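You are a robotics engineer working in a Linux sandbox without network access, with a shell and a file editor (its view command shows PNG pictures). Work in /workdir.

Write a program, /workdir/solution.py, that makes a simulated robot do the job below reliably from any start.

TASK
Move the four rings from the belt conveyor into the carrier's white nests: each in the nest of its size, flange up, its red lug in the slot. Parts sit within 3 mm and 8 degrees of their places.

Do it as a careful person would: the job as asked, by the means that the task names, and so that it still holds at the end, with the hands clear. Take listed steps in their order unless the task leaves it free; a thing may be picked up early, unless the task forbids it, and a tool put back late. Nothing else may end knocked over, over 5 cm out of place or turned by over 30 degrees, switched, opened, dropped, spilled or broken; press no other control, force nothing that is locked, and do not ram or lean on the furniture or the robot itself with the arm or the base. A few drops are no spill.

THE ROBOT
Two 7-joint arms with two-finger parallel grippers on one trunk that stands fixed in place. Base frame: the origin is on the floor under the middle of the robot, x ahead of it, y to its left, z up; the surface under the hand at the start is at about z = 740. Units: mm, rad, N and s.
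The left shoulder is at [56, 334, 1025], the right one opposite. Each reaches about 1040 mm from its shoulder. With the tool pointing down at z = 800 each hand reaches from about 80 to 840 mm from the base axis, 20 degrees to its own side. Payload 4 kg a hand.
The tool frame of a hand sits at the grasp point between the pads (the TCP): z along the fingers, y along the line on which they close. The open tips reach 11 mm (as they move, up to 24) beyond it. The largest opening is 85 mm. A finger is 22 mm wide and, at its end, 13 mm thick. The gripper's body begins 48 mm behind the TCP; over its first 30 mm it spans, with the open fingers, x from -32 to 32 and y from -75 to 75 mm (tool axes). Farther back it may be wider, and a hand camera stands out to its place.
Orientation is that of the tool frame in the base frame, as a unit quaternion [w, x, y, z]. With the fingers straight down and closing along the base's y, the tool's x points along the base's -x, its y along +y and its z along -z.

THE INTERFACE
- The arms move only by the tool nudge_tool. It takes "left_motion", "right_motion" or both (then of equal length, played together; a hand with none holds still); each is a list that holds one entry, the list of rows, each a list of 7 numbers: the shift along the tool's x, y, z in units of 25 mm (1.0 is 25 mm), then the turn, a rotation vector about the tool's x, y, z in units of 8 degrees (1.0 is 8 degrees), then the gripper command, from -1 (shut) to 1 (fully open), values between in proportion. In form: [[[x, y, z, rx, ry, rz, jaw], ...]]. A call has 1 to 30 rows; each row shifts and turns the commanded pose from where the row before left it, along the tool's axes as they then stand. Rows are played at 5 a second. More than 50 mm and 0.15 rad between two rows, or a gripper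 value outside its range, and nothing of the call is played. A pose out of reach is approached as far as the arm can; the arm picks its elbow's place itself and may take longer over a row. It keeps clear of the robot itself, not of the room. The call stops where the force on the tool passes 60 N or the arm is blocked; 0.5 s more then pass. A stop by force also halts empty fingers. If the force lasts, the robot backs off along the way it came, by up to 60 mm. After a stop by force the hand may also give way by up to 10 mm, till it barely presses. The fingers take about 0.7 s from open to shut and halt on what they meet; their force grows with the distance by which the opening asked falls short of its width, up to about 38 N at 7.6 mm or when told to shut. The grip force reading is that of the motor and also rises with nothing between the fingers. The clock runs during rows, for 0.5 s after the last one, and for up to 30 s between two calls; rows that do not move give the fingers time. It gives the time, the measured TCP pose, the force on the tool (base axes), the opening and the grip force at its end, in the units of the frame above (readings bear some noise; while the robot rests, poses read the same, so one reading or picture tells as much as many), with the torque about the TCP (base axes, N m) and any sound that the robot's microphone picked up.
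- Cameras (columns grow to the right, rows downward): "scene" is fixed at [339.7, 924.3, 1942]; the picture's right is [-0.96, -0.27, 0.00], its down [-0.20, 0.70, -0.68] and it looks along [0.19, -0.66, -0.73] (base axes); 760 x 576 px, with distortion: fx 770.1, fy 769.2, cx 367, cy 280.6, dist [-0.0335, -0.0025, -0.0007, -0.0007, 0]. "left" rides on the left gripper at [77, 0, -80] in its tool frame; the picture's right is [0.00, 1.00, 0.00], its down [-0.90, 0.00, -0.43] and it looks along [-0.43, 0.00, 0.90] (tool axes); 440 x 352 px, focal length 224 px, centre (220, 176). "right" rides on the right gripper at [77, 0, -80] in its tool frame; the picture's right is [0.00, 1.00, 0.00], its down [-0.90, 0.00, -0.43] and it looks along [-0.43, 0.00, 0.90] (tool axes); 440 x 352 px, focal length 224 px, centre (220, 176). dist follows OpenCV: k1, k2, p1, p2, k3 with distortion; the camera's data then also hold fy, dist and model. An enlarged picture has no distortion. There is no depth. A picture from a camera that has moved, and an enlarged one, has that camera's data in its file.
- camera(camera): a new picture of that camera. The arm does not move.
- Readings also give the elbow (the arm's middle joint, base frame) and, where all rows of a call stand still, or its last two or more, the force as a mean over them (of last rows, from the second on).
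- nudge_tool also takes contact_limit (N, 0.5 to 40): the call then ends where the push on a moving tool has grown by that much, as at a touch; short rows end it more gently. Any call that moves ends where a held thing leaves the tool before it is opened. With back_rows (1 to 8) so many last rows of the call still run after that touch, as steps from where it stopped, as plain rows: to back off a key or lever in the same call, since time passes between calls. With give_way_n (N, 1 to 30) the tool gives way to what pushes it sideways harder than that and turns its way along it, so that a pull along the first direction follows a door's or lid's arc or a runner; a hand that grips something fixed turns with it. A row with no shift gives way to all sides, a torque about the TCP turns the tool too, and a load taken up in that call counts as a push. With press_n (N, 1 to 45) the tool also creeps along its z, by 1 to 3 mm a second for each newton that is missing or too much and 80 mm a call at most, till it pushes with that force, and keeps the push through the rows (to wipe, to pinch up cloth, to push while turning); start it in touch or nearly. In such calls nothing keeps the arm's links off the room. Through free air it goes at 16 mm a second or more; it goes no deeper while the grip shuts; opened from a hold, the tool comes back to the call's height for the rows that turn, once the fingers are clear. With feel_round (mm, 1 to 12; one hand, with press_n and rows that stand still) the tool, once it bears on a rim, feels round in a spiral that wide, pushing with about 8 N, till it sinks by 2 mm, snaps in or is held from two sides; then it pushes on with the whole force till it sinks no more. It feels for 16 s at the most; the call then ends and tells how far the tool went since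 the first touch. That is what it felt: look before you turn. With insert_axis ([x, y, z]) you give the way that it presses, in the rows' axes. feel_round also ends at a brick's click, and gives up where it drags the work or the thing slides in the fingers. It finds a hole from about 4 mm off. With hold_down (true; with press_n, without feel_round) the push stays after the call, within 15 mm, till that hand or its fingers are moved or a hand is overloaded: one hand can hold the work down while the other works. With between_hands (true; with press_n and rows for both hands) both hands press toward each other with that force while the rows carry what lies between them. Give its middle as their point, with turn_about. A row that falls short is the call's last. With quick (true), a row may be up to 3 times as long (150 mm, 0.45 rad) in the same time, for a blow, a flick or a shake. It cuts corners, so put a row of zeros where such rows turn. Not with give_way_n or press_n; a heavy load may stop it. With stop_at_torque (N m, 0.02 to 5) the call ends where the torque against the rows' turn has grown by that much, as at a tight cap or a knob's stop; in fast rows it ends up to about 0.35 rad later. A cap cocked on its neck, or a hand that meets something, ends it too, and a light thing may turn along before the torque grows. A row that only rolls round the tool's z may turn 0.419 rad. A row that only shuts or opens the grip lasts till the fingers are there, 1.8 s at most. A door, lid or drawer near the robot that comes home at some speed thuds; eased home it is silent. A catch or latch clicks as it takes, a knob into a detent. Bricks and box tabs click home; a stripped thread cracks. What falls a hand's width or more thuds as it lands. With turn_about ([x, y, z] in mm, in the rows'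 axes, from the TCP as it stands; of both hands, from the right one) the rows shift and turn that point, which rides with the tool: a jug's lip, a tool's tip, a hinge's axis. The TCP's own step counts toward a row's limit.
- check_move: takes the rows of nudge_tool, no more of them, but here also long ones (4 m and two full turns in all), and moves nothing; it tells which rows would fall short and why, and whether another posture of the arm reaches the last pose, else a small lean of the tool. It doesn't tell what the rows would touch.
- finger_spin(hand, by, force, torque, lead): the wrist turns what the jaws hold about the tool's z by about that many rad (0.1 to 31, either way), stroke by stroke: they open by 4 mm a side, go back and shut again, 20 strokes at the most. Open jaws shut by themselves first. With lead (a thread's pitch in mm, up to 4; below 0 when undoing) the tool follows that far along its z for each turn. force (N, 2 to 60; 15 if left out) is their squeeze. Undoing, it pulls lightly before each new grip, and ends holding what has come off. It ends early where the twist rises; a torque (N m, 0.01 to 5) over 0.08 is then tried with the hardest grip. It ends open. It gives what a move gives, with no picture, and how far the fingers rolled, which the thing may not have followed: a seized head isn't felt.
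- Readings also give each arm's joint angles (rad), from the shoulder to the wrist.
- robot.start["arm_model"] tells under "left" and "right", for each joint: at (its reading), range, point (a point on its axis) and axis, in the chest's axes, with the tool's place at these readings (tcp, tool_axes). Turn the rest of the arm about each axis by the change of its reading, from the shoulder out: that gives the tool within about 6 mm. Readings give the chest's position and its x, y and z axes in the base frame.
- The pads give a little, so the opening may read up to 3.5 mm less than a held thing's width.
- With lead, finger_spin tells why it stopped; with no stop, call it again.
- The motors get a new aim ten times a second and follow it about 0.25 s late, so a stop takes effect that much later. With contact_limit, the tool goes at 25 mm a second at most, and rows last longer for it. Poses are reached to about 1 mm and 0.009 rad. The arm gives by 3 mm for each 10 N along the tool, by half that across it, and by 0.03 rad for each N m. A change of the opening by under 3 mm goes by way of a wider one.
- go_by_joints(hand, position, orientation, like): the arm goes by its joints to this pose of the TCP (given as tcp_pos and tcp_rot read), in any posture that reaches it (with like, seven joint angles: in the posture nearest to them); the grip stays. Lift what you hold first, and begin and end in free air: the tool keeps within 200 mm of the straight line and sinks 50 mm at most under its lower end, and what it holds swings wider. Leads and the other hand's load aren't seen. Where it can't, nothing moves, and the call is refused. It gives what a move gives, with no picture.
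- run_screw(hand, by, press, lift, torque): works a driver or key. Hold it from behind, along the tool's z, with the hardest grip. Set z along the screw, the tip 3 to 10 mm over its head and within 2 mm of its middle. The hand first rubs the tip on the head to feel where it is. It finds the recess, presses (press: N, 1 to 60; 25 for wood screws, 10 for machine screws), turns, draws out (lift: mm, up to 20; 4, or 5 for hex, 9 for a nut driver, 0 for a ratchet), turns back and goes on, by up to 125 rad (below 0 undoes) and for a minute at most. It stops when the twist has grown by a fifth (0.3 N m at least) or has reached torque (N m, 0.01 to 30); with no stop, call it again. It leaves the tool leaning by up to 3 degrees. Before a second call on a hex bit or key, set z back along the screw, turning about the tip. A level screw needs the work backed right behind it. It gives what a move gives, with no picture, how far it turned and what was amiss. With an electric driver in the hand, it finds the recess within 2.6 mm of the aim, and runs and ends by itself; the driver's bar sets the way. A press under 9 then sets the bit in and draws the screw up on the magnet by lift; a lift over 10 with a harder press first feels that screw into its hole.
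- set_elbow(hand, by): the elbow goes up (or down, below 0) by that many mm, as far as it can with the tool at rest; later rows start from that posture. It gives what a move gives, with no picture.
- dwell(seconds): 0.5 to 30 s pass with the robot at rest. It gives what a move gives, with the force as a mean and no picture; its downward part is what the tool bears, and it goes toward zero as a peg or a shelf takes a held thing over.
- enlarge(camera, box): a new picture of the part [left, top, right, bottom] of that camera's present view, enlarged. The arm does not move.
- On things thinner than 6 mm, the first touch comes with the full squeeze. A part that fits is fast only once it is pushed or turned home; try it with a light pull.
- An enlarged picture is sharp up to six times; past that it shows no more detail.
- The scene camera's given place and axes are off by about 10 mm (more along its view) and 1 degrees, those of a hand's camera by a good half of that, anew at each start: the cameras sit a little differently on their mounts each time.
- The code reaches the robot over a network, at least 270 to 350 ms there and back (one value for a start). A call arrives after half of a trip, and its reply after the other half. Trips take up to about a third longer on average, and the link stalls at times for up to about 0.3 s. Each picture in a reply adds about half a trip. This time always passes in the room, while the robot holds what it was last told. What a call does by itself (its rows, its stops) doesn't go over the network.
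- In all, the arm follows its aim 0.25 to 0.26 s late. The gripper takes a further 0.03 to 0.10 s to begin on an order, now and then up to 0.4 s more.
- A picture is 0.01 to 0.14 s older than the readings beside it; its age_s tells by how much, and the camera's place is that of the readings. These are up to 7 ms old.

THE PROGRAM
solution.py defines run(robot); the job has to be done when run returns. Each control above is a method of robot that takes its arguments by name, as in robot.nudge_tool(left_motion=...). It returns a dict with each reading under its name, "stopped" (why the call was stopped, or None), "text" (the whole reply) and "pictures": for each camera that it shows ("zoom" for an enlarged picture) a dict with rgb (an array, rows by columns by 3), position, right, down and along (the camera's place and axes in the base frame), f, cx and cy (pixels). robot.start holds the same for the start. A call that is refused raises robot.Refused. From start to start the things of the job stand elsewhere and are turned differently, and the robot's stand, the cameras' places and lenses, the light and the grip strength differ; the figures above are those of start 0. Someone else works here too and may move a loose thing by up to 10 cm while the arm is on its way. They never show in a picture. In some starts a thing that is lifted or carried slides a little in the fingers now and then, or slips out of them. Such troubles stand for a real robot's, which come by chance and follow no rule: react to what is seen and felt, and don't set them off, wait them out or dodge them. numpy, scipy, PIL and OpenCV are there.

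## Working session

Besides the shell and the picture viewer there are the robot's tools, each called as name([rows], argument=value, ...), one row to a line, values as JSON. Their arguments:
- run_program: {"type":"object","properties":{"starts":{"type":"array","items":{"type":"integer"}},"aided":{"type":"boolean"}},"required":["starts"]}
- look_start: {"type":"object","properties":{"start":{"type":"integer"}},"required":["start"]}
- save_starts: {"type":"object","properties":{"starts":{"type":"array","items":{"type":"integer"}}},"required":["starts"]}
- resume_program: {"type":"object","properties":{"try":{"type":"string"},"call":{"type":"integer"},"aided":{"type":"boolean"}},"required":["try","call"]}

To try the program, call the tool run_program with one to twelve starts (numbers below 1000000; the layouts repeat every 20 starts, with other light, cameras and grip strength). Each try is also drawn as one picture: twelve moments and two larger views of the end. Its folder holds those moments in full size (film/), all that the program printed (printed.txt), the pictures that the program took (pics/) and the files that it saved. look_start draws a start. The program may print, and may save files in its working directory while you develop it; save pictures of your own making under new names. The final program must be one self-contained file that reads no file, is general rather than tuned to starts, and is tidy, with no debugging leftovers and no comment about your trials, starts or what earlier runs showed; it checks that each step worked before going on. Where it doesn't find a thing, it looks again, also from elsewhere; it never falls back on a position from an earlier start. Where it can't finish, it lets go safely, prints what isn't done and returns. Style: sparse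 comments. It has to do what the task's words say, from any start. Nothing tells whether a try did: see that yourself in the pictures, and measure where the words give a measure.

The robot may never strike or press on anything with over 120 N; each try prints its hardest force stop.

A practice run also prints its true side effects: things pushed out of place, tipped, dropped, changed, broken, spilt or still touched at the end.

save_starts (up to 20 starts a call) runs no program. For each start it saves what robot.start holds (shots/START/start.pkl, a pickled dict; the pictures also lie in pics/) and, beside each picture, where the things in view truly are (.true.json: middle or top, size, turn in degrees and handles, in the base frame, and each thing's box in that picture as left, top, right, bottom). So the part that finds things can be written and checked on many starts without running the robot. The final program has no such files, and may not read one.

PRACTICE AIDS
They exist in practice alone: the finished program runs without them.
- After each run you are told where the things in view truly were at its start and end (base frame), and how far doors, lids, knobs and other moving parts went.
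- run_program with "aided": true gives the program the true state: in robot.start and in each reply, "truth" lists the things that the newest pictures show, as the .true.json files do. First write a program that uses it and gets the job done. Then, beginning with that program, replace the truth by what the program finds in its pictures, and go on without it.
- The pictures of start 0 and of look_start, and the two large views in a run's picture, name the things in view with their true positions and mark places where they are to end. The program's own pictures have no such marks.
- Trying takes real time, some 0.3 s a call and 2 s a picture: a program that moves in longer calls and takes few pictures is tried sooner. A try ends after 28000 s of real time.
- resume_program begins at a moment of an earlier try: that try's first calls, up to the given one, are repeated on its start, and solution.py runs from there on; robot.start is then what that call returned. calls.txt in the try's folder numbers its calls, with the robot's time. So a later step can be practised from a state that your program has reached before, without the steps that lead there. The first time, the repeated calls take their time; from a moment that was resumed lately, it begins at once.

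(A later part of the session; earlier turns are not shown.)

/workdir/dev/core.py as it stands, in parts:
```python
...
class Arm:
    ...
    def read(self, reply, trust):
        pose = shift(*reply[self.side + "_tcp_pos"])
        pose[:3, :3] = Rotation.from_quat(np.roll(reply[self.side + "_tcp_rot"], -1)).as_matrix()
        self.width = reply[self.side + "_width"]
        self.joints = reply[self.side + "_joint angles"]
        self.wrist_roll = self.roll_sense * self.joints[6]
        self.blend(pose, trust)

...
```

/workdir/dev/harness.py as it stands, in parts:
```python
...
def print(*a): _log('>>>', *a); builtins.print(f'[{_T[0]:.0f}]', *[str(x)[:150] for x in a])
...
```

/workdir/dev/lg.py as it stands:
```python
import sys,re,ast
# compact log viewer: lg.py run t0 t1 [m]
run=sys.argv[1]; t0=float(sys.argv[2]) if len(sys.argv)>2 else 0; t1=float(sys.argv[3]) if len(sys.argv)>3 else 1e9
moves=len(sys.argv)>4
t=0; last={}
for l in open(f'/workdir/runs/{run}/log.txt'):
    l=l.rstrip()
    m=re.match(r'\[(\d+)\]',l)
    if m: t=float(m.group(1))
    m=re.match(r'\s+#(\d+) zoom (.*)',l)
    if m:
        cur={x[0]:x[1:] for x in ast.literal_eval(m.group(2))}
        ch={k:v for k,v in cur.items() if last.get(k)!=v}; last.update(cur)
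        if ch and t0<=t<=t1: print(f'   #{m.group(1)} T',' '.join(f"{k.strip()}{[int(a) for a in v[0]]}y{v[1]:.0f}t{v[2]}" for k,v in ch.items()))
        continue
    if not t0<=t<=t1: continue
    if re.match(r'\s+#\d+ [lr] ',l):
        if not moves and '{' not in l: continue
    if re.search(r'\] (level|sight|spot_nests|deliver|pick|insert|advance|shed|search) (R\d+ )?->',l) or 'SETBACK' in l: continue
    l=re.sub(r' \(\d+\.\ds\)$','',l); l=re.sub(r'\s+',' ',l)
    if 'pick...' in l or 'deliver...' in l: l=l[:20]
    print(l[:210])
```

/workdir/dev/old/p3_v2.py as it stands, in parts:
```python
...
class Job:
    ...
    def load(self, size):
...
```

```bash
cd /workdir/dev; python3 lg.py 017_start51 150 340 m | cut -c1-250; echo; python3 lg.py 017_start40 150 285 m | cut -c1-220
```

```text
[151] locate R34 -> q0.90(730.6,77.1,850.1 yaw -149.9 tilt 0.1)c[730.7 77.1 833.1]
[151] way -> ((), (554.2,-247.2,788.5 yaw 89.2 tilt 162.1), [36 items])
 #90 l 8r [627.0, 77.0, 858.2] F [0.4, -0.2, -0.3] w 55.6 q [0.6 1. 0.1 0.9 0.2 1.3 1.2]
 #91 l 2r [627.0, 77.1, 858.1] F [-0.8, -0.2, -0.1] w 55.6 q [0.6 1. 0.1 0.9 0.2 1.3 1.2]
 #92 l 3r [629.7, 77.5, 898.6] F [-0.3, 1.2, -0.3] w 55.6 q [0.6 1. 0.1 0.9 0.2 1.4 1.2]
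>>> small ring: TEST DROP
[158] advance... ['1']
[158] search... ['1']
 #93 l 16r [595.5, 82.5, 937.9] F [1.2, 0.1, 1.1] w 85.2 q [ 0.8 0.6 0.5 1.5 -0.2 0.8 -0.4]
   #95 T small lu[732, 59, 820]y-54t84
[162] locate R35 -> q0.74(746.7,69.8,823.8 yaw -33.1 tilt 84.0)c[732.1 61.2 822.1]
[162] locate R36 -> q0.73(746.5,70.0,823.6 yaw 28.9 tilt 84.0)c[732. 61.4 821.9]
[162] locate R37 -> q0.50(616.0,89.4,774.4 yaw -151.4 tilt 97.8)c[599.2 89.3 776.7]
[162] locate R38 -> q0.32(664.4,141.8,788.3 yaw 20.1 tilt 84.6)c[647.5 142.2 786.7]
[162] locate R39 -> q0.44(662.8,180.8,791.9 yaw 5.1 tilt 85.1)c[645.9 180.9 790.4]
[162] hunt R40 -> q0.74(746.7,69.8,823.8 yaw -33.1 tilt 84.0)c[732.1 61.2 822.1]
 #100 l 5r [692.4, 76.0, 857.2] F [0.7, -0.1, 0.1] w 85.2 q [ 0.7 0.9 0.4 1.3 -0.2 0.7 -0.3]
[180] locate R41 -> q0.78(745.7,69.7,822.6 yaw -24.6 tilt 82.6)c[731.2 61.1 820.4]
[180] confirm -> True
[180] advance... ['1']
[180] plan -> left cost 15.5 w38.0 o56 hold(-12.8,-12.8,-16.1 yaw 45.0 tilt 102.0) tool(728.3,63.1,838.2 yaw 29.0 tilt 168.9)
 #103 l 8r [728.2, 63.5, 888.6] F [-0.1, 0.6, 0.9] w 56.5 q [ 0.4 1.1 0.3 0.5 -0.5 1.5 -0.7]
[187] locate R42 -> q0.99(745.3,69.4,823.0 yaw -18.4 tilt 83.3)c[730.8 60.8 821. ]
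[187] confirm -> True
[187] plan -> left cost 14.9 w38.0 o54 hold(-15.7,-9.1,-16.1 yaw 30.0 tilt 102.0) tool(726.8,65.3,838.1 yaw 27.7 tilt 160.4)
[187] way -> ((0, 0.21), (703.1,104.1,826.0 yaw 40.0 tilt 114.0), [15 items])
[187] pick... ['1', 
 #107 l 2r [727.2, 65.3, 874.7] F [0.5, 0.2, 0.4] w 54.4 q [ 0.3 1. 0.3 0.8 -0.6 1.2 -0.5]
 #108 l 9r [727.7, 65.3, 836.0] F [0.1, -0.1, 0.1] w 54.4 q [ 0.3 1.1 0.2 0.9 -0.6 1.1 -0.5] 6
[194] locate R43 -> q0.93(745.4,69.5,823.3 yaw -18.3 tilt 83.5)c[730.9 60.8 821.4]
 #110 l 2r [727.7, 65.4, 836.3] F [-0.6, 0.4, 0.1] w 37.8 q [ 0.3 1.1 0.2 0.9 -0.6 1.1 -0.5]
 #111 l 3r [727.9, 65.4, 852.7] F [0.1, 0.1, -0.3] w 37.8 q [ 0.3 1. 0.2 0.8 -0.6 1.2 -0.5]
   #112 T small lu[732, 60, 836]y-54t84
[198] locate R44 -> q0.83(745.0,69.6,838.6 yaw -17.8 tilt 83.9)c[730.5 60.9 836.8]
[198] deliver... ['1
[198] way -> ((0, 0.21), (704.5,104.9,826.3 yaw 40.0 tilt 113.3), [13 items])
 #114 l 13r [704.1, 105.9, 851.6] F [0.2, 0.1, -0.1] w 37.8 q [ 1.3 1.5 1.3 1.3 -0.1 0.7 -1.5]
   #115 T small lu[718, 116, 846]y10t13
[202] locate R45 -> q0.85(718.7,117.6,862.2 yaw 10.7 tilt 12.3)c[716. 115.2 845.6]
[202] way -> ((0, 0.21), (704.5,104.8,826.6 yaw 40.0 tilt 113.2), [(703.8,104.7,844.7 yaw 39.9 tilt 113.4), (704.5,104.8,844.7 yaw 40.0 tilt 113.2), (704.5,104.8,844.6 yaw 40.0 tilt 113.2)])
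 #117 l 3r [705.7, 107.3, 843.4] F [1.0, 0.1, -0.3] w 37.8 q [ 1.3 1.5 1.3 1.3 -0.1 0.7 -1.5]
 #118 l 8r [706.0, 104.3, 825.9] F [-0.4, -1.2, 0.6] w 37.8 q [ 1.3 1.5 1.3 1.3 -0.1 0.7 -1.5] 5 {'stopped': "stopped in row 8 (left hand): the force on the tool changed by as much as was asked; the commanded p
 #119 l 2r [706.0, 104.4, 825.9] F [-0.8, 0.3, 0.4] w 52.1 q [ 1.3 1.5 1.3 1.3 -0.1 0.7 -1.5]
 #120 l 5r [704.9, 105.6, 875.3] F [0.3, 0.0, 0.2] w 52.1 q [ 1.3 1.4 1.3 1.3 -0.1 0.7 -1.5]
   #121 T small lu[715, 115, 817]y3t0
[211] locate R46 -> q0.93(713.5,115.1,833.8 yaw 3.0 tilt 0.6)c[713.6 115.3 816.8]
[211] confirm -> True
[211] advance... ['1']
[211] plan -> right cost 1.9 w44.0 o60 hold(-1.3,-0.7,2.5 yaw 30.0 tilt 162.0) tool(712.3,114.3,836.5 yaw 32.9 tilt 162.0)
 #122 l 15r [401.6, 583.6, 981.7] F [0.9, 0.5, 0.2] w 52.1 q [-0.2 0.4 0.6 1.7 -0.2 1.2 0.7]
 #123 r 21r [648.5, -22.5, 899.0] F [0.3, 0.0, 0.1] w 59.8 q [ 3.1 -1.2 1.7 1.2 1.3 1.4 -0.7] {'right hand out of reach, approached as far as the arm can': 'row 17 (row 17: joint 1 at its end (1 is at the shoul
 #124 r 6r [651.9, -24.7, 900.9] F [-0.4, 0.6, 0.3] w 59.8 q [ 3.1 -1.2 1.7 1.2 1.3 1.4 -0.7] {'right hand out of reach, approached as far as the arm can': 'row 2 (row 2: joint 1 at its end (1 is at the shoulde
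 #125 r 6r [651.0, -24.7, 901.5] F [-0.6, -0.6, -0.1] w 59.8 q [ 3.1 -1.2 1.6 1.2 1.4 1.4 -0.7] {'right hand out of reach, approached as far as the arm can': 'row 2 (row 2: joint 1 at its end (1 is at the shoul
>>> small ring: the right hand doesn't get there
[226] advance... ['1']
[226] plan -> right cost 0.6 w44.0 o60 hold(-1.9,0.0,2.3 yaw 0.0 tilt 156.0) tool(711.6,115.0,836.3 yaw 2.9 tilt 156.0)
 #126 r 4r [653.2, -26.4, 913.0] F [-0.7, -0.5, -0.1] w 59.8 q [ 3.1 -1.2 1.6 1.2 1.3 1.4 -0.7] {'right hand out of reach, approached as far as the arm can': 'row 1 (row 1: joint 1 at its end (1 is at the shoul
 #127 r 4r [651.7, -25.1, 930.7] F [-0.5, -0.8, -0.2] w 59.8 q [ 3.1 -1.2 1.6 1.2 1.3 1.4 -0.7] {'right hand out of reach, approached as far as the arm can': 'row 2 (row 2: joint 1 at its end (1 is at the shoul
 #128 r 4r [651.7, -27.0, 921.9] F [-0.9, -0.5, 0.4] w 59.8 q [ 3.1 -1.2 1.6 1.2 1.4 1.5 -0.7] {'right hand out of reach, approached as far as the arm can': 'row 2 (row 2: joint 1 at its end (1 is at the should
 #129 go_by_joints 234.7 None
 #130 r 21r [641.7, -45.0, 902.7] F [0.7, 0.5, -0.1] w 59.8 q [ 3.1 -1.2 1.6 1.3 1.5 1.5 -1.3] {'right hand out of reach, approached as far as the arm can': 'row 16 (row 16: joint 1 at its end (1 is at the shou
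 #131 r 8r [643.3, -43.8, 904.4] F [-0.2, 0.0, -0.2] w 59.8 q [ 3.1 -1.2 1.6 1.3 1.5 1.5 -1.3] {'right hand out of reach, approached as far as the arm can': 'row 3 (row 3: joint 1 at its end (1 is at the should
 #132 r 8r [640.7, -45.3, 903.9] F [0.1, 0.1, -0.1] w 59.8 q [ 3.1 -1.2 1.6 1.3 1.5 1.5 -1.3] {'right hand out of reach, approached as far as the arm can': 'row 3 (row 3: joint 1 at its end (1 is at the shoulde
>>> small ring: the right hand doesn't get there
[242] advance... ['1']
[242] plan -> left cost 11.3 w44.0 o66 hold(0.4,1.4,2.5 yaw 75.0 tilt 162.0) tool(713.8,116.6,836.5 yaw 77.9 tilt 162.0)
 #133 r 4r [641.5, -47.0, 933.6] F [0.2, 0.2, -0.1] w 59.8 q [ 3.1 -1.1 1.6 1.3 1.4 1.5 -1.2] {'right hand out of reach, approached as far as the arm can': 'row 2 (row 2: joint 1 at its end (1 is at the shoulde
 #134 r 4r [642.1, -48.9, 930.1] F [-0.2, 0.4, -0.2] w 59.8 q [ 3.1 -1.1 1.6 1.3 1.4 1.5 -1.2] {'right hand out of reach, approached as far as the arm can': 'row 1 (row 1: joint 1 at its end (1 is at the should
 #135 r 4r [642.4, -48.0, 927.9] F [-0.3, 0.2, 0.0] w 59.8 q [ 3.1 -1.1 1.6 1.3 1.4 1.5 -1.2] {'right hand out of reach, approached as far as the arm can': 'row 1 (row 1: joint 1 at its end (1 is at the shoulde
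 #136 go_by_joints 251.8 None
 #137 r 1r [405.6, -576.8, 985.2] F [0.4, 0.7, 0.2] w 59.8 q [ 1.7 -0.8 1.7 1.7 0.8 1.4 -0.2]
 #138 l 16r [711.7, 115.7, 873.8] F [0.5, 0.3, -0.1] w 66.2 q [ 0.3 1.1 0.6 0.7 -0.8 1.5 -1.3]
[257] locate R47 -> q0.88(713.4,115.3,834.7 yaw 2.9 tilt 0.3)c[713.3 115.2 817.7]
[257] confirm -> True
[257] plan -> left cost 11.3 w44.0 o66 hold(0.4,1.4,2.5 yaw 75.0 tilt 162.0) tool(713.6,116.2,836.5 yaw 77.3 tilt 162.0)
[257] way -> ((), (552.4,-248.5,788.5 yaw 164.5 tilt 162.0), [38 items])
[257] pick... ['1', 
 #142 l 2r [712.5, 116.4, 860.6] F [0.8, 0.2, 0.7] w 66.2 q [ 0.3 1.1 0.6 0.7 -0.8 1.5 -1.3]
 #143 l 7r [715.9, 116.9, 836.0] F [-0.1, -0.3, -0.1] w 66.2 q [ 0.3 1.2 0.5 0.7 -0.8 1.5 -1.3] 6
[263] locate R48 -> q0.76(712.7,115.4,834.5 yaw 4.7 tilt 0.2)c[712.7 115.4 817.5]
 #145 l 1r [712.5, 117.6, 836.6] F [-1.0, 0.0, -0.6] w 66.2 q [ 0.3 1.1 0.5 0.7 -0.8 1.5 -1.3] 6
 #146 l 2r [712.7, 117.5, 837.1] F [-0.2, 0.2, -0.2] w 46.8 q [ 0.3 1.1 0.5 0.7 -0.8 1.5 -1.3]
 #147 l 3r [712.9, 117.6, 852.4] F [0.4, 0.8, 0.1] w 46.8 q [ 0.3 1.1 0.5 0.7 -0.8 1.5 -1.3]
   #148 T small lu[712, 116, 832]y3t0
[271] locate R49 -> q0.77(710.0,115.3,850.0 yaw 3.5 tilt 0.3)c[710. 115.3 833. ]
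[271] deliver... ['1
[271] way -> ((), (552.0,-246.1,788.5 yaw 163.5 tilt 162.3), [37 items])
 #150 l 30r [550.6, -157.5, 817.6] F [0.0, 0.3, -0.4] w 46.8 q [1. 1.1 0.1 0.8 0.2 1.2 1.6]
 #151 l 7r [550.3, -247.0, 816.7] F [-0.7, 0.0, -0.6] w 46.8 q [ 0.9 1.1 -0.1 0.7 0.3 1. 2.3]
[284] insert... ['1']
   #152 T small lu[553, -247, 797]y89t0
[284] locate R50 -> q0.77(552.9,-249.1,814.8 yaw 92.3 tilt 0.2)c[ 552.9 -249.1 797.8]
 #153 l 3r [553.8, -246.3, 804.4] F [-0.2, 0.7, -1.1] w 46.8 q [ 0.9 1.1 -0.1 0.8 0.3 1. 2.4] 8
   #154 T small lu[555, -248, 785]y86t0
[290] locate R51 -> q0.78(554.9,-249.8,802.5 yaw 89.4 tilt 0.3)c[ 554.9 -249.8 785.5]
 #155 l 8r [554.3, -247.9, 788.8] F [-1.8, 0.7, 2.4] w 46.3 q [ 0.9 1.2 -0.1 0.8 0.3 1. 2.4] 14
   #156 T small lu[555, -248, 769]y87t0
[296] locate R52 -> q0.76(555.0,-250.1,785.3 yaw 87.8 tilt 0.2)c[ 555. -250.1 768.3]
 #157 l 2r [553.3, -246.9, 786.1] F [-1.5, -0.3, 0.6] w 60.6 q [ 0.9 1.2 -0.1 0.8 0.4 1. 2.4]
 #158 l 5r [552.9, -246.6, 835.2] F [0.5, -0.4, 0.2] w 60.6 q [ 0.9 1.1 -0.1 0.7 0.3 1.1 2.4]
   #159 T small lu[554, -249, 769]y87t0
[303] locate R53 -> q0.85(553.9,-250.4,786.7 yaw 87.2 tilt 0.5)c[ 553.8 -250.4 769.7]
[303] confirm -> True
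[303] advance... ['2']
[303] plan -> right cost 0.0 w50.0 o66 hold(0.0,0.0,1.8 yaw 0.0 tilt 180.0) tool(721.3,-278.9,835.8 yaw -73.9 tilt 180.0)
 #160 l 30r [401.3, 584.5, 987.0] F [-0.4, 0.7, 0.4] w 60.6 q [-0.1 0.4 0.8 1.7 -0.3 1.2 0.8]
 #161 r 13r [721.1, -280.0, 877.7] F [-0.3, 0.1, -0.2] w 66.0 q [ 2.9 -1.1 2.3 0.8 0.8 1.5 -1.7]
[315] locate R54 -> q0.79(721.4,-278.0,832.7 yaw -74.0 tilt 0.2)c[ 721.4 -278. 815.7]
[315] confirm -> True
[315] plan -> right cost 0.0 w50.0 o66 hold(0.0,0.0,1.8 yaw 0.0 tilt 180.0) tool(721.5,-278.0,834.5 yaw -74.0 tilt 179.8)
 #164 check_move right hand would fall short: row 10, 11, 12, 13, 14 (row 10: joint 1 at its end (1 is at the shoulder); short by 30.0 mm and 0.017 rad; another posture of the arm reaches the last pose)
[315] way -> ((0, 0.21), (718.4,-283.0,835.8 yaw -80.0 tilt 180.0), [(721.5,-278.0,844.2 yaw -74.0 tilt 179.8), (721.5,-278.0,853.9 yaw -74.0 tilt 179.8), (718.4,-283.0,853.9 yaw -80.0 tilt 180.0), (718.4,-283.
[315] pick... ['2', 
 #166 r 2r [721.2, -276.7, 860.7] F [-0.4, 0.2, -0.7] w 66.0 q [ 2.9 -1.1 2.3 0.8 0.8 1.4 -1.7]
 #167 r 7r [721.2, -278.3, 832.2] F [0.0, -0.1, 0.6] w 66.0 q [ 2.9 -1.2 2.3 0.8 0.8 1.4 -1.7] 6
[326] locate R55 -> q0.83(720.6,-277.5,833.6 yaw -73.9 tilt 0.4)c[ 720.6 -277.4 816.6]
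 #169 r 2r [721.2, -278.4, 832.7] F [-0.9, 0.7, 0.6] w 49.6 q [ 2.9 -1.2 2.3 0.8 0.8 1.4 -1.7]
 #170 r 3r [722.7, -276.5, 848.7] F [0.3, -1.0, -1.2] w 49.6 q [ 2.9 -1.1 2.3 0.8 0.8 1.4 -1.7]
   #171 T large lu[722, -278, 833]y-73t0
[330] locate R56 -> q0.75(721.4,-276.3,849.8 yaw -74.0 tilt 0.3)c[ 721.4 -276.2 832.8]
 #172 check_move right hand would fall short: row 18, 19, 20, 21, 22, 23, 24, 25, 26, 27 (row 18: joint 1 at its end (1 is at the shoulder); short by 16.0 mm and 0.0 rad; another posture of the arm reaches the 
[330] way -> ((0, 0.21), (718.7,-283.6,833.9 yaw -80.0 tilt 179.3), [(721.7,-276.9,852.1 yaw -74.3 tilt 179.6), (718.7,-283.6,852.1 yaw -80.0 tilt 179.3), (718.7,-283.6,851.9 yaw -80.0 tilt 179.3)])

[155] locate R34 -> q0.85(688.7,225.3,848.2 yaw 119.2 tilt 0.3)c[688.7 225.2 831.2]
[155] way -> ((), (504.0,-247.6,788.7 yaw 90.5 tilt 168.2), [36 items])
 #96 l 6r [660.1, 158.1, 888.6] F [-1.1, -0.4, -0.1] w 56.4 q [ 0.6 0.9 0.8 1.2 -0.8 1.2 -1.7]
 #97 l 2r [661.1, 159.1, 886.8] F [-0.6, -1.2, -0.6] w 56.4 q [ 0.6 0.9 0.8 1.2 -0.8 1.2 -1.7]
 #98 l 3r [660.4, 158.2, 927.8] F [0.2, 0.1, 0.1] w 56.4 q [ 0.6 0.8 0.8 1.2 -0.8 1.3 -1.8]
>>> small ring: TEST DROP
[161] advance... ['1']
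[161] search... ['1']
 #99 l 17r [545.6, 161.6, 939.7] F [-0.4, 0.6, -0.3] w 85.0 q [ 0.8 0.4 0.5 1.8 -0.2 0.6 -0.2]
   #101 T small lu[703, 169, 823]y148t78
[166] spot_rings R35 -> {2:q0.71(679.1,132.0,833.2 yaw -100.4 tilt 0.2)c[679.1 131.9 816.2]}
[166] locate R36 -> q0.89(679.2,131.9,833.2 yaw -100.0 tilt 0.3)c[679.3 131.8 816.2]
[166] confirm -> True
[166] locate R37 -> None
[166] locate R38 -> q0.64(717.0,159.1,824.5 yaw 139.5 tilt 77.8)c[704.7 170.2 820.9]
[166] locate R39 -> None
[166] locate R40 -> q0.21(592.0,220.3,759.4 yaw 74.6 tilt 100.7)c[592.8 237. 762.6]
[166] locate R41 -> q0.28(645.0,272.3,841.5 yaw -136.2 tilt 61.8)c[645.3 257.3 833.5]
[166] hunt R42 -> q0.64(717.0,159.1,824.5 yaw 139.5 tilt 77.8)c[704.7 170.2 820.9]
 #108 l 6r [661.2, 166.9, 855.8] F [0.2, -0.1, 0.5] w 85.0 q [ 0.6 0.7 0.4 1.5 -0.3 0.6 -0.1]
[184] locate R43 -> q0.75(716.5,158.2,825.5 yaw 139.1 tilt 77.0)c[704.2 169.3 821.7]
[184] confirm -> True
[184] advance... ['1']
[184] plan -> left cost 10.2 w34.0 o50 hold(14.9,0.0,-17.0 yaw -90.0 tilt 90.0) tool(701.5,171.3,836.2 yaw 48.2 tilt 167.0)
 #111 l 10r [699.4, 170.1, 894.4] F [0.2, 0.7, -0.6] w 50.5 q [ 0.4 0.8 0.5 1.2 -0.6 1.1 -0.7]
[191] locate R44 -> q0.66(715.8,158.1,823.8 yaw 139.6 tilt 80.0)c[703.6 169.5 820.9]
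[191] confirm -> True
[191] plan -> left cost 10.2 w34.0 o50 hold(14.9,0.0,-17.0 yaw -90.0 tilt 90.0) tool(701.2,170.7,835.6 yaw 47.1 tilt 169.6)
[191] way -> ((1.47, 1.75), (516.7,169.1,775.5 yaw 0.0 tilt 174.0), [19 items])
[191] pick... ['1', 
 #115 l 2r [701.1, 172.0, 879.4] F [-0.3, -0.3, -0.7] w 50.5 q [ 0.5 0.9 0.5 1.1 -0.5 1.1 -0.7]
 #116 l 11r [700.7, 171.3, 836.2] F [0.0, 0.8, 0.8] w 50.5 q [ 0.5 0.9 0.5 1.2 -0.6 1. -0.7] 6
[200] locate R45 -> q0.77(715.4,157.0,824.4 yaw 139.9 tilt 78.3)c[703.3 168.4 820.9]
 #118 l 1r [700.6, 169.9, 835.2] F [0.0, 0.4, -0.3] w 50.5 q [ 0.5 0.9 0.5 1.2 -0.6 1. -0.7] 6
 #119 l 2r [700.7, 170.0, 835.1] F [-0.1, -0.7, 0.4] w 34.1 q [ 0.5 0.9 0.5 1.2 -0.6 1. -0.7]
 #120 l 3r [701.7, 168.2, 851.2] F [0.6, 0.6, -0.4] w 34.1 q [ 0.5 0.9 0.5 1.2 -0.5 1. -0.7]
   #121 T small lu[704, 169, 840]y153t80 large lu[676, 129, 817]y-101t0
[208] locate R46 -> q0.54(716.3,156.9,840.2 yaw 143.4 tilt 78.3)c[703.7 167.8 836.8]
[208] deliver... ['1
[208] way -> ((1.47, 1.75), (516.7,169.0,775.6 yaw 0.0 tilt 175.7), [18 items])
 #123 l 18r [515.6, 169.9, 798.6] F [0.0, -0.5, -0.3] w 34.1 q [ 0.5 0.7 0.3 1.7 -0.4 0.7 0. ]
   #124 T small lu[516, 169, 781]y67t86
[215] locate R47 -> q0.57(516.2,150.8,781.2 yaw 91.2 tilt 83.3)c[515.5 167.7 779.2]
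[215] way -> ((1.47, 1.75), (518.9,203.7,780.9 yaw -20.0 tilt 176.5), [5 items])
 #126 l 5r [518.4, 203.8, 804.5] F [0.1, -0.7, -0.4] w 34.1 q [ 0.4 0.7 0.2 1.7 -0.3 0.8 0.4]
 #127 l 10r [519.1, 203.8, 780.7] F [-1.0, 0.5, 0.4] w 34.1 q [ 0.4 0.7 0.2 1.7 -0.3 0.7 0.4] 5 {'stopped': "stopped in row 10 (left hand): the force on the tool changed by as much as was asked; the commanded p
 #128 l 2r [519.1, 203.7, 780.7] F [0.0, -0.1, -0.3] w 48.0 q [ 0.4 0.7 0.2 1.7 -0.3 0.7 0.4]
 #129 l 5r [518.6, 204.6, 830.7] F [0.7, 0.2, -0.2] w 48.0 q [ 0.4 0.6 0.2 1.7 -0.3 0.8 0.3]
   #130 T small lu[566, 194, 760]y-9t84
[226] locate R48 -> q0.00(512.9,186.3,762.2 yaw 71.4 tilt 84.0)c[518.1 202.4 760.5]
[226] confirm -> False
>>> small ring: it isn't where it was put down
[226] advance... ['1']
[226] search... ['1']
 #131 l 8r [548.4, 173.7, 938.6] F [-0.5, 0.7, -0.3] w 85.1 q [ 0.7 0.4 0.5 1.8 -0.1 0.6 -0.2]
[232] locate R49 -> q0.69(564.5,177.5,762.4 yaw -44.8 tilt 82.5)c[565.5 194.3 760.2]
[232] locate R50 -> q0.25(594.1,217.0,788.9 yaw -38.8 tilt 97.6)c[595.1 233.9 791.2]
[232] locate R51 -> q0.37(483.1,114.9,769.4 yaw -152.8 tilt 104.2)c[485. 98.6 773.6]
[232] locate R52 -> q0.59(567.2,95.6,772.9 yaw 135.6 tilt 97.6)c[550.3 95.6 775.1]
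[232] locate R53 -> q0.34(625.1,260.7,825.8 yaw 69.9 tilt 91.5)c[642.1 261.1 826.3]
[232] hunt R54 -> q0.69(564.5,177.5,762.4 yaw -44.8 tilt 82.5)c[565.5 194.3 760.2]
 #138 l 5r [491.5, 186.0, 859.2] F [-0.1, -0.1, 0.2] w 85.1 q [ 0.7 0.4 0.4 2.1 -0.2 0.3 -0.2]
[248] locate R55 -> q0.70(564.4,177.4,760.0 yaw -44.9 tilt 82.3)c[565.5 194.2 757.7]
[248] confirm -> True
[248] advance... ['1']
[248] plan -> right cost 13.6 w44.0 o60 hold(-14.0,8.1,5.2 yaw -30.0 tilt 114.0) tool(558.9,174.7,775.9 yaw -88.6 tilt 155.6)
 #141 l 12r [399.0, 584.1, 986.2] F [0.8, -0.5, 0.0] w 85.1 q [-0.2 0.4 0.6 1.7 -0.2 1.2 0.7]
 #142 r 24r [559.1, 175.2, 821.0] F [-1.1, -0.8, 0.1] w 60.6 q [ 1. 0.9 0.3 1.3 -0.3 0.5 -2.1]
[261] locate R56 -> q0.93(564.4,177.6,762.6 yaw -46.2 tilt 83.5)c[565.8 194.4 760.7]
[261] confirm -> True
[261] plan -> right cost 15.6 w44.0 o52 hold(-14.0,8.1,5.2 yaw -30.0 tilt 114.0) tool(559.0,174.6,778.4 yaw -89.8 tilt 155.0)
[261] way -> ((0, 0.21), (504.6,168.4,786.5 yaw -20.0 tilt 126.0), [25 items])
[261] pick... ['1', 
 #146 r 1r [557.5, 174.1, 813.2] F [0.2, -0.2, 0.5] w 52.4 q [ 0.9 0.9 0.3 1.3 -0.4 0.5 -2.1]
 #147 r 9r [557.7, 174.8, 779.4] F [-0.5, -0.4, 0.8] w 52.4 q [ 0.9 1. 0.2 1.3 -0.4 0.4 -2.1] 6
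[268] locate R57 -> q0.97(564.8,176.8,762.8 yaw -45.5 tilt 83.4)c[566.1 193.6 760.9]
 #149 r 2r [557.8, 174.7, 779.7] F [0.2, 0.1, -0.2] w 43.5 q [ 0.9 1. 0.2 1.3 -0.4 0.4 -2.1]
 #150 r 3r [557.9, 173.8, 794.4] F [0.0, 0.3, -0.5] w 43.5 q [ 0.9 0.9 0.3 1.3 -0.4 0.5 -2.1]
   #151 T small lu[566, 194, 775]y-9t84
[272] locate R58 -> q0.87(564.2,177.0,778.4 yaw -46.1 tilt 84.0)c[565.6 193.9 776.6]
[272] deliver... ['1
[272] way -> ((0, 0.21), (503.8,168.4,785.8 yaw -20.0 tilt 125.5), [23 items])
 #153 r 23r [544.2, 172.5, 813.5] F [-1.0, 0.1, 0.1] w 0.0 q [ 1. 1. 0.3 1.1 -0.2 0.9 -2. ] {'stopped': 'stopped in row 10 (right hand): the held thing left the tool; the commanded pose is now the measured one'
>>> small ring: it slipped out of the fingers
[276] shed... ['1']
 #154 r 2r [545.6, 172.8, 811.9] F [-0.4, -0.2, -0.9] w 0.0 q [ 1. 1. 0.3 1.1 -0.2 0.9 -2. ] {'heard': 'thud, thud'}
 #155 r 2r [545.6, 172.9, 812.0] F [0.0, -0.2, -0.2] w 30.0 q [ 1. 1. 0.3 1.1 -0.2 0.9 -2. ]
 #156 r 5r [545.3, 172.6, 861.1] F [0.7, -0.2, -1.3] w 30.0 q [ 1. 0.9 0.3 1. -0.2 1. -2. ]
[280] advance... ['1']
[280] search... ['1']
 #157 r 21r [397.5, -588.2, 984.4] F [-0.8, 0.2, -0.1] w 30.0 q [-0.4 0.3 0.3 1.7 -0.1 1.2 0.6]
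 #158 l 11r [537.7, 168.3, 940.1] F [-1.2, -0.4, -0.2] w 85.1 q [ 0.7 0.4 0.4 1.9 -0. 0.6 -0.3]
   #160 T small lu[297, -825, 20]y-36t84
```

```bash
cd /workdir/dev; grep -E "^   #[0-9]+ r |go_by" ../runs/017_start51/log.txt | head -24 | cut -c1-130; echo; python3 - <<'E'
import re,glob,numpy as np,collections
for d in sorted(glob.glob('/workdir/runs/01[2-7]_*')):
    try: L=open(d+'/log.txt').read().split('\n')
    except: continue
    st={}
    for h in 'lr':
        q=[np.array(m.group(1).split(),float) for l in L if (m:=re.match(r'\s+#\d+ '+h+r' .* q \[([^\]]*)\]',l))]
        q=np.array(q)
        st[h]=(q[0][:3].tolist(),q[:,0].min(),q[:,0].max(),q[:,1].min(),q[:,2].min(),q[:,2].max())
    g=sum('go_by' in l for l in L)
    if g or min(st['l'][3],st['r'][3])<0.15: print(d[-11:],st['l'],st['r'],g)
E
python3 - <<'E'
import pickle,glob,numpy as np
for s in range(20):
    d=pickle.load(open(f'/workdir/shots/{s}/start.pkl','rb')); print(s,np.round(d['left_joint angles'],1),np.round(d['right_joint angles'],1),'arm_model' in d)
E
```

```text
   #1 r 24r [401.6, -580.4, 983.0] F [-0.1, -0.3, -0.6] w 85.1 q [ 1.9 -0.4  2.3  1.7  0.3  1.2  0.2]  
   #15 r 20r [555.0, -123.9, 900.7] F [0.4, -0.3, -0.8] w 85.1 q [ 2.9 -1.   1.9  1.4  0.9  1.4  1.5]  
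   #17 r 14r [554.9, -124.1, 901.2] F [0.8, -0.7, 0.0] w 85.1 q [ 3.  -0.8  2.3  1.4  0.6  1.2 -0.2]  
   #19 r 14r [555.6, -124.9, 901.7] F [-0.1, -1.2, -0.8] w 85.1 q [ 3.  -0.8  2.3  1.4  0.6  1.2 -2.1]  
   #21 r 12r [608.5, -210.4, 958.2] F [-0.6, -0.7, 0.1] w 85.1 q [ 2.7 -0.7  2.   1.6  1.   1.  -1. ]  
   #25 r 6r [609.0, -430.0, 959.6] F [-0.4, -0.1, 0.2] w 85.1 q [ 2.1 -0.8  1.8  1.7  1.   1.  -0.5]  
   #27 r 5r [718.1, -413.6, 878.3] F [-0.3, -0.3, 0.3] w 54.4 q [ 2.7 -1.2  2.   0.8  1.   1.5 -0.1]  
   #31 r 4r [598.5, -459.9, 937.6] F [0.1, -0.1, -0.1] w 85.5 q [ 2.1 -0.8  1.9  1.7  1.   0.9 -0.5]  
   #34 r 5r [704.2, -457.3, 879.8] F [0.1, 0.2, 0.4] w 53.9 q [ 2.6 -1.2  2.1  0.8  0.9  1.5 -0.2]  
   #39 r 2r [706.5, -453.4, 863.4] F [1.0, 0.9, -0.4] w 53.9 q [ 2.6 -1.2  2.1  0.9  1.   1.5 -0.2]  
   #40 r 4r [707.2, -455.2, 849.6] F [0.4, 0.2, 0.5] w 53.9 q [ 2.6 -1.2  2.1  0.9  1.   1.5 -0.2] 6 
   #42 r 1r [705.2, -455.3, 849.4] F [0.8, 0.0, 0.0] w 53.9 q [ 2.6 -1.2  2.1  0.9  1.   1.5 -0.2] 6 
   #43 r 2r [705.2, -455.2, 849.6] F [-0.4, -1.0, -0.2] w 37.6 q [ 2.6 -1.2  2.1  0.9  1.   1.5 -0.2]  
   #44 r 3r [704.3, -455.0, 865.9] F [0.4, -0.6, -0.4] w 37.6 q [ 2.6 -1.2  2.1  0.9  1.   1.5 -0.2]  
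   #47 r 7r [684.8, -398.5, 875.0] F [-0.1, 0.3, 0.5] w 50.2 q [ 2.6 -1.1  2.   1.   0.9  1.5 -0.4]  
   #48 r 2r [685.0, -398.7, 874.5] F [0.6, 0.2, 0.1] w 50.2 q [ 2.6 -1.1  2.   1.   0.9  1.5 -0.4]  
   #49 r 3r [686.3, -398.0, 915.4] F [0.0, 0.2, 0.8] w 50.2 q [ 2.6 -1.1  2.   1.   0.9  1.5 -0.3]  
   #50 r 3r [582.6, -391.1, 939.1] F [0.2, 0.8, 0.9] w 85.2 q [ 2.2 -0.7  1.9  1.8  1.   0.9 -0.7]  
   #54 r 6r [737.4, -455.5, 877.2] F [0.6, 0.3, -0.1] w 54.0 q [ 2.7 -1.2  2.1  0.6  0.9  1.6 -0.4]  
   #58 r 2r [735.8, -453.9, 863.3] F [-0.2, 0.3, -0.4] w 54.0 q [ 2.7 -1.2  2.1  0.6  0.9  1.6 -0.4]  
   #59 r 4r [736.6, -453.0, 849.6] F [0.1, 0.7, -1.1] w 54.0 q [ 2.7 -1.2  2.1  0.6  0.9  1.5 -0.4] 6 
   #61 r 2r [736.2, -453.3, 849.6] F [0.1, 0.1, -0.8] w 37.8 q [ 2.7 -1.2  2.1  0.6  0.9  1.5 -0.4]  
   #62 r 3r [736.9, -453.9, 865.9] F [0.3, -0.9, -0.8] w 37.8 q [ 2.7 -1.2  2.1  0.6  0.9  1.6 -0.4]  
   #65 r 30r [572.7, -91.1, 828.3] F [0.0, -1.1, -0.3] w 37.8 q [ 3.  -1.1  2.   1.4  1.   1.3 -0.4]  

/012_start2 ([-0.5, 0.2, 0.5], np.float64(-0.5), np.float64(1.2), np.float64(0.2), np.float64(-0.5), np.float64(0.9)) ([1.0, 0.3, 0.6], np.float64(-0.1), np.float64(1.7), np.float64(-0.2), np.float64(0.1), np.float64(2.5)) 0
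/012_start9 ([0.4, 0.6, -0.5], np.float64(-1.2), np.float64(1.7), np.float64(-0.2), np.float64(-1.0), np.float64(2.6)) ([-0.7, 0.2, 0.2], np.float64(-0.7), np.float64(1.0), np.float64(0.1), np.float64(-0.7), np.float64(0.8)) 1
013_start15 ([0.5, 0.6, -0.5], np.float64(-0.4), np.float64(1.6), np.float64(0.1), np.float64(-0.5), np.float64(1.0)) ([-0.9, 0.4, -0.3], np.float64(-1.1), np.float64(1.1), np.float64(-0.3), np.float64(-1.0), np.float64(0.7)) 1
013_start17 ([0.3, 0.7, -0.7], np.float64(-0.5), np.float64(1.4), np.float64(0.1), np.float64(-0.7), np.float64(0.7)) ([-0.2, 0.4, 0.5], np.float64(-0.4), np.float64(1.7), np.float64(0.2), np.float64(-0.6), np.float64(1.3)) 0
013_start18 ([0.5, 0.6, -0.5], np.float64(-0.1), np.float64(1.5), np.float64(0.1), np.float64(-0.5), np.float64(0.9)) ([-0.9, 0.3, -0.3], np.float64(-0.9), np.float64(1.3), np.float64(0.1), np.float64(-1.0), np.float64(0.7)) 0
013_start19 ([0.2, 0.5, -0.6], np.float64(-0.2), np.float64(1.3), np.float64(-0.1), np.float64(-0.6), np.float64(0.9)) ([-0.7, 0.3, -0.0], np.float64(-0.7), np.float64(1.2), np.float64(0.1), np.float64(-0.8), np.float64(0.9)) 0
015_start20 ([0.5, 0.9, -0.5], np.float64(-0.8), np.float64(1.3), np.float64(-0.1), np.float64(-0.7), np.float64(0.8)) ([-0.6, 0.3, 0.0], np.float64(-0.8), np.float64(2.3), np.float64(-0.4), np.float64(-0.8), np.float64(2.6)) 1
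015_start21 ([1.0, 0.4, 0.6], np.float64(-0.4), np.float64(1.7), np.float64(-0.2), np.float64(-0.4), np.float64(1.1)) ([-0.5, 0.3, 0.2], np.float64(-0.5), np.float64(1.1), np.float64(0.1), np.float64(-0.6), np.float64(0.6)) 0
015_start22 ([0.6, 0.8, -0.4], np.float64(-2.1), np.float64(1.1), np.float64(0.0), np.float64(-1.7), np.float64(0.6)) ([-0.4, 0.3, 0.3], np.float64(-3.1), np.float64(0.9), np.float64(-0.8), np.float64(-2.3), np.float64(0.5)) 0
015_start24 ([0.2, 0.8, -0.9], np.float64(-0.7), np.float64(1.3), np.float64(0.1), np.float64(-1.1), np.float64(0.8)) ([-0.7, 0.3, -0.1], np.float64(-0.7), np.float64(1.1), np.float64(0.2), np.float64(-0.8), np.float64(0.6)) 0
015_start26 ([-0.5, 0.3, 0.3], np.float64(-0.5), np.float64(1.3), np.float64(-0.0), np.float64(-0.6), np.float64(0.9)) ([0.4, 0.3, -0.1], np.float64(-0.5), np.float64(1.4), np.float64(0.2), np.float64(-0.6), np.float64(1.0)) 0
015_start27 ([0.3, 0.8, -0.9], np.float64(-0.8), np.float64(1.1), np.float64(0.0), np.float64(-0.9), np.float64(0.5)) ([-0.6, 0.3, 0.1], np.float64(-0.6), np.float64(1.3), np.float64(0.2), np.float64(-0.6), np.float64(0.9)) 0
015_start29 ([-0.7, 0.3, -0.1], np.float64(-1.4), np.float64(1.1), np.float64(0.0), np.float64(-1.4), np.float64(-0.0)) ([0.6, 0.2, 0.1], np.float64(-0.3), np.float64(1.8), np.float64(-0.0), np.float64(-0.4), np.float64(1.0)) 0
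016_start33 ([0.4, 0.6, -0.5], np.float64(-0.6), np.float64(1.6), np.float64(-0.0), np.float64(-0.7), np.float64(0.7)) ([-0.8, 0.3, -0.2], np.float64(-0.8), np.float64(1.9), np.float64(-0.1), np.float64(-0.9), np.float64(2.1)) 1
016_start35 ([0.5, 0.6, -0.5], np.float64(-0.6), np.float64(1.3), np.float64(0.1), np.float64(-0.7), np.float64(0.8)) ([-0.4, 0.3, 0.4], np.float64(-0.7), np.float64(1.5), np.float64(0.1), np.float64(-0.4), np.float64(1.2)) 0
016_start37 ([0.4, 0.6, -0.4], np.float64(-0.4), np.float64(1.4), np.float64(0.1), np.float64(-0.4), np.float64(0.8)) ([-0.6, 0.3, 0.0], np.float64(-0.6), np.float64(1.1), np.float64(0.2), np.float64(-1.0), np.float64(0.7)) 0
017_start40 ([0.6, 0.8, -0.4], np.float64(-1.2), np.float64(1.1), np.float64(-0.1), np.float64(-1.7), np.float64(0.8)) ([-0.7, 0.3, -0.1], np.float64(-1.4), np.float64(1.0), np.float64(-0.2), np.float64(-1.8), np.float64(0.3)) 2
017_start41 ([1.0, 0.4, 0.6], np.float64(-0.5), np.float64(1.0), np.float64(-0.1), np.float64(-0.5), np.float64(0.6)) ([-0.1, 0.4, 0.8], np.float64(-0.1), np.float64(1.8), np.float64(0.2), np.float64(-0.1), np.float64(1.4)) 0
017_start44 ([0.1, 0.8, -0.9], np.float64(-0.6), np.float64(1.1), np.float64(0.1), np.float64(-0.9), np.float64(0.4)) ([-0.7, 0.3, -0.1], np.float64(-0.7), np.float64(1.5), np.float64(0.2), np.float64(-0.9), np.float64(1.1)) 0
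017_start49 ([0.3, 0.6, -0.6], np.float64(-0.4), np.float64(1.3), np.float64(-0.0), np.float64(-0.6), np.float64(0.6)) ([-0.6, 0.3, 0.0], np.float64(-0.6), np.float64(1.3), np.float64(0.1), np.float64(-0.8), np.float64(0.6)) 0
017_start51 ([0.6, 1.0, -0.3], np.float64(-0.3), np.float64(1.3), np.float64(0.4), np.float64(-0.3), np.float64(1.3)) ([1.9, -0.4, 2.3], np.float64(1.7), np.float64(3.1), np.float64(-1.3), np.float64(1.3), np.float64(2.3)) 2
017_start66 ([0.2, 0.6, -0.6], np.float64(-0.5), np.float64(1.1), np.float64(-0.0), np.float64(-0.6), np.float64(0.6)) ([-0.7, 0.3, -0.1], np.float64(-0.7), np.float64(1.2), np.float64(0.2), np.float64(-0.9), np.float64(0.6)) 0
0 [-0.7  0.1  0.1  1.7 -0.   1.4 -2.4] [-0.1  0.3 -0.8  1.5  0.2  1.4  2.5] False
1 [ 0.6  0.5  1.4  1.6 -0.5  1.5 -2.4] [ 0.2  0.6 -0.6  1.2  0.3  1.4  2.5] False
2 [ 0.3  0.4 -0.4  1.4  0.1  1.4  2.5] [ 0.7  0.4  1.4  1.5 -0.4  1.6 -2.5] False
3 [ 0.2  0.3 -0.4  1.4  0.1  1.5  2.5] [-0.5  0.4 -1.2  1.6  0.4  1.5  2.4] False
4 [-0.3  0.4 -0.7  1.6  0.3  1.2  2.7] [-0.4  0.3 -1.   1.5  0.3  1.5  2.5] False
5 [ 0.3  0.4 -0.4  1.3  0.1  1.5  2.5] [-0.6  0.6 -1.2  1.6  0.6  1.4  2.4] False
6 [-0.1  0.5 -0.6  1.5  0.3  1.3  2.6] [-0.6  0.6 -1.3  1.5  0.6  1.5  2.4] False
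7 [-0.6  0.7 -1.3  1.4  0.7  1.6  2.4] [-0.   0.6 -0.7  1.3  0.4  1.4  2.5] False
8 [-0.1  0.3 -0.7  1.4  0.2  1.5  2.5] [-0.   0.3 -0.7  1.4  0.2  1.5  2.5] False
9 [-0.1  0.5 -0.6  1.4  0.3  1.4  2.6] [-0.1  0.5 -0.7  1.4  0.3  1.4  2.5] False
10 [ 0.5  0.5  0.8  1.5 -0.4  1.3 -2.8] [ 0.   0.4 -0.7  1.4  0.2  1.4  2.4] False
11 [ 0.3  0.4 -0.4  1.3  0.2  1.5  2.4] [-0.8  0.5 -1.5  1.5  0.5  1.6  2.5] False
12 [ 0.   0.4 -0.7  1.4  0.3  1.4  2.4] [-0.7  0.6 -1.4  1.6  0.6  1.5  2.4] False
13 [-0.2  0.6 -0.9  1.4  0.4  1.4  2.5] [-0.   0.4 -0.7  1.5  0.2  1.4  2.5] False
14 [ 0.1  0.6 -0.6  1.2  0.3  1.4  2.5] [-0.5  0.6 -1.   1.4  0.5  1.4  2.6] False
15 [ 0.1  0.6 -0.5  1.3  0.3  1.4  2.5] [-0.6  0.6 -1.1  1.5  0.5  1.4  2.6] False
16 [ 0.   0.4 -0.7  1.4  0.3  1.4  2.4] [-0.7  0.5 -1.4  1.5  0.5  1.6  2.5] False
17 [-0.5  0.6 -0.8  1.4  0.4  1.3  2.8] [ 0.4  0.4 -0.3  1.3  0.1  1.4  2.5] False
18 [-0.   0.5 -0.6  1.4  0.3  1.3  2.6] [-0.7  0.5 -1.1  1.6  0.5  1.3  2.7] False
19 [-0.2  0.5 -0.7  1.6  0.3  1.2  2.6] [-0.3  0.3 -0.9  1.5  0.2  1.5  2.6] False
```

save_starts(starts=[51])

```text
shots/51: start.pkl, pics/000_scene.true.json, pics/000_right.true.json, pics/000_left.true.json
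```

```bash
cd /workdir/dev; python3 - <<'E'
import pickle,numpy as np
d=pickle.load(open('/workdir/shots/51/start.pkl','rb'))
for k in d:
    if 'joint' in k or 'tcp' in k or 'elbow' in k: print(k,d[k])
E
for r in 012_start9 013_start15 015_start20 016_start33 017_start40; do echo $r; grep -B3 -A2 "go_by" ../runs/$r/log.txt | grep -E "^   #" | cut -c1-120; done; grep -E "^   #[0-9]+ r " ../runs/015_start22/log.txt | awk '{print}' | grep -E "q \[ *-(2|3)\." | cut -c1-200 | head
```

```text
left_tcp_pos [451.8, 85.1, 1079.2]
left_tcp_rot [0.0, 0.0, 1.0, 0.0]
left_joint angles [0.328, 0.387, -0.354, 1.293, 0.133, 1.484, 2.471]
left_elbow [208.8, 287.1, 1415.1]
right_tcp_pos [430.5, -332.9, 1059.6]
right_tcp_rot [0.001, 0.0, 1.0, 0.0]
right_joint angles [2.115, -0.721, 1.349, 1.679, 0.702, 1.634, 2.36]
right_elbow [208.2, -557.9, 1345.9]
012_start9
   #118 r 15r [292.5, -602.3, 982.0] F [0.3, -0.3, -0.7] w 85.4 q [-0.3  0.2  0.7  1.9 -0.2  1.1  0.7]  
   #119 l 1r [289.5, 602.8, 986.8] F [-0.9, 0.2, 0.3] w 85.2 q [ 1.7 -0.2  2.6  1.9  0.1  1.1  0.4]  
   #120 go_by_joints time: 250.0
013_start15
   #90 r 3r [287.8, -327.4, 983.7] F [0.3, 0.4, -0.7] w 85.3 q [-0.5 -0.3 -0.3  2.4 -0.2  0.9  0.3]  
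   #91 go_by_joints 187.2 None
   #92 r 7r [445.4, -322.2, 936.9] F [0.7, -1.4, 0.2] w 85.3 q [-0.6  0.2 -0.7  2.2  0.3  0.5 -0.3]  
   #94 zoom [('smallest', [335.0, -325.0, 757.0], -172.0, 84), ('small lu', [570.0, 100.0, 817.0], -168.0, 0), ('large l
015_start20
   #395 l 12r [400.6, 582.0, 985.4] F [0.2, -0.5, -0.4] w 85.3 q [-0.6  0.3  0.1  1.7 -0.   1.1  0.6]  
   #396 r 1r [400.9, -585.9, 982.9] F [0.0, -0.5, 0.0] w 85.2 q [ 2.  -0.4  2.6  1.7  0.2  1.2  0.4]  
   #397 go_by_joints 900.3 None
   #398 r 13r [593.3, -145.6, 941.2] F [-0.4, -0.9, 0.6] w 85.2 q [ 0.3  0.5 -0.2  1.6  0.4  0.7 -0.7]  
   #400 zoom [('smallest', [506.0, -50.0, 769.0], 0.0, 0), ('small lu', [427.0, 128.0, 20.0], 66.0, 84), ('large lu', [5
016_start33
   #111 l 7r [419.2, -264.4, 982.6] F [-0.2, 0.0, -0.1] w 48.0 q [ 0.9  1.1 -0.7  0.3 -2.5 -1.7  2.4]  
   #112 go_by_joints 259.2 None
   #113 l 1r [399.7, 585.4, 983.4] F [0.4, -0.4, 0.4] w 48.0 q [-0.6  0.3  0.1  1.7 -0.   1.2  0.5]  
   #114 r 9r [442.6, -266.6, 938.6] F [-0.2, 0.7, -0.5] w 85.2 q [ 0.4  0.1  0.2  2.2  0.1  0.5 -0.3]  
017_start40
   #346 l 7r [420.0, 168.1, 982.8] F [-0.3, -0.9, -0.2] w 66.6 q [-1.2  1.3 -1.7  2.3 -2.2 -0.4 -2.5]  
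   #347 go_by_joints 718.6 None
   #348 l 21r [427.2, 170.7, 820.7] F [0.0, 0.7, 0.3] w 66.6 q [-0.8  1.  -0.7  2.1 -0.8  0.5  2.2]  
   #350 zoom [('smallest', [507.0, -50.0, 769.0], 0.0, 0), ('small lu', [297.0, -825.0, 20.0], -36.0, 84), ('large lu', 
   #371 l 6r [511.0, 59.9, 983.8] F [0.0, 0.3, -0.1] w 63.2 q [-0.3  1.  -1.4  1.3 -2.6 -1.4  1.2]  
   #372 go_by_joints 786.1 None
   #373 l 1r [399.4, 584.1, 985.4] F [0.6, 0.4, -0.4] w 63.2 q [-0.6  0.3  0.1  1.7 -0.   1.2  0.5]  
   #374 r 17r [668.7, -17.3, 874.7] F [1.0, -0.8, -0.7] w 72.6 q [ 0.4  1.1 -0.3  0.6  0.3  1.5  0.8]  
   #630 r 8r [608.5, -153.7, 940.6] F [0.0, 0.6, -0.5] w 84.8 q [-2.3 -0.6 -2.3  1.6 -0.6  0.8  0.1]  
   #637 r 12r [402.7, -580.7, 984.7] F [0.1, 0.3, 0.5] w 84.8 q [-3.1 -0.6 -1.9  1.6 -0.6  1.3  1.1]  
   #649 r 4r [468.1, -456.0, 937.7] F [0.0, -0.3, -0.4] w 84.8 q [-2.7 -0.4 -2.   2.  -0.9  0.8  1.2]  
   #656 r 6r [454.3, -294.2, 866.0] F [-0.6, -0.4, 0.4] w 84.8 q [-2.3 -0.6 -2.   2.1 -0.9  0.8  0.8]  
   #666 r 8r [596.4, -455.4, 937.4] F [-1.2, 0.3, -0.1] w 84.8 q [-2.8 -0.7 -2.1  1.7 -0.9  1.   1. ]  
   #673 r 4r [577.6, -493.5, 859.1] F [-0.1, 0.2, 0.4] w 84.8 q [-3.  -0.8 -2.2  1.8 -1.1  0.9  1.3]  
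```

save_starts(starts=[100,101,102,103,104,105,106,107,108,109,110,111,112,113,114,115,116,117,118,119])

```text
shots/100: start.pkl, pics/000_scene.true.json, pics/000_right.true.json, pics/000_left.true.json
shots/101: start.pkl, pics/000_scene.true.json, pics/000_right.true.json, pics/000_left.true.json
shots/102: start.pkl, pics/000_scene.true.json, pics/000_right.true.json, pics/000_left.true.json
shots/103: start.pkl, pics/000_scene.true.json, pics/000_right.true.json, pics/000_left.true.json
shots/104: start.pkl, pics/000_scene.true.json, pics/000_right.true.json, pics/000_left.true.json
shots/105: start.pkl, pics/000_scene.true.json, pics/000_right.true.json, pics/000_left.true.json
shots/106: start.pkl, pics/000_scene.true.json, pics/000_right.true.json, pics/000_left.true.json
shots/107: start.pkl, pics/000_scene.true.json, pics/000_right.true.json, pics/000_left.true.json
shots/108: start.pkl, pics/000_scene.true.json, pics/000_right.true.json, pics/000_left.true.json
shots/109: start.pkl, pics/000_scene.true.json, pics/000_right.true.json, pics/000_left.true.json
shots/110: start.pkl, pics/000_scene.true.json, pics/000_right.true.json, pics/000_left.true.json
shots/111: start.pkl, pics/000_scene.true.json, pics/000_right.true.json, pics/000_left.true.json
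shots/112: start.pkl, pics/000_scene.true.json, pics/000_right.true.json, pics/000_left.true.json
shots/113: start.pkl, pics/000_scene.true.json, pics/000_right.true.json, pics/000_left.true.json
shots/114: start.pkl, pics/000_scene.true.json, pics/000_right.true.json, pics/000_left.true.json
shots/115: start.pkl, pics/000_scene.true.json, pics/000_right.true.json, pics/000_left.true.json
shots/116: start.pkl, pics/000_scene.true.json, pics/000_right.true.json, pics/000_left.true.json
shots/117: start.pkl, pics/000_scene.true.json, pics/000_right.true.json, pics/000_left.true.json
shots/118: start.pkl, pics/000_scene.true.json, pics/000_right.true.json, pics/000_left.true.json
shots/119: start.pkl, pics/000_scene.true.json, pics/000_right.true.json, pics/000_left.true.json
```

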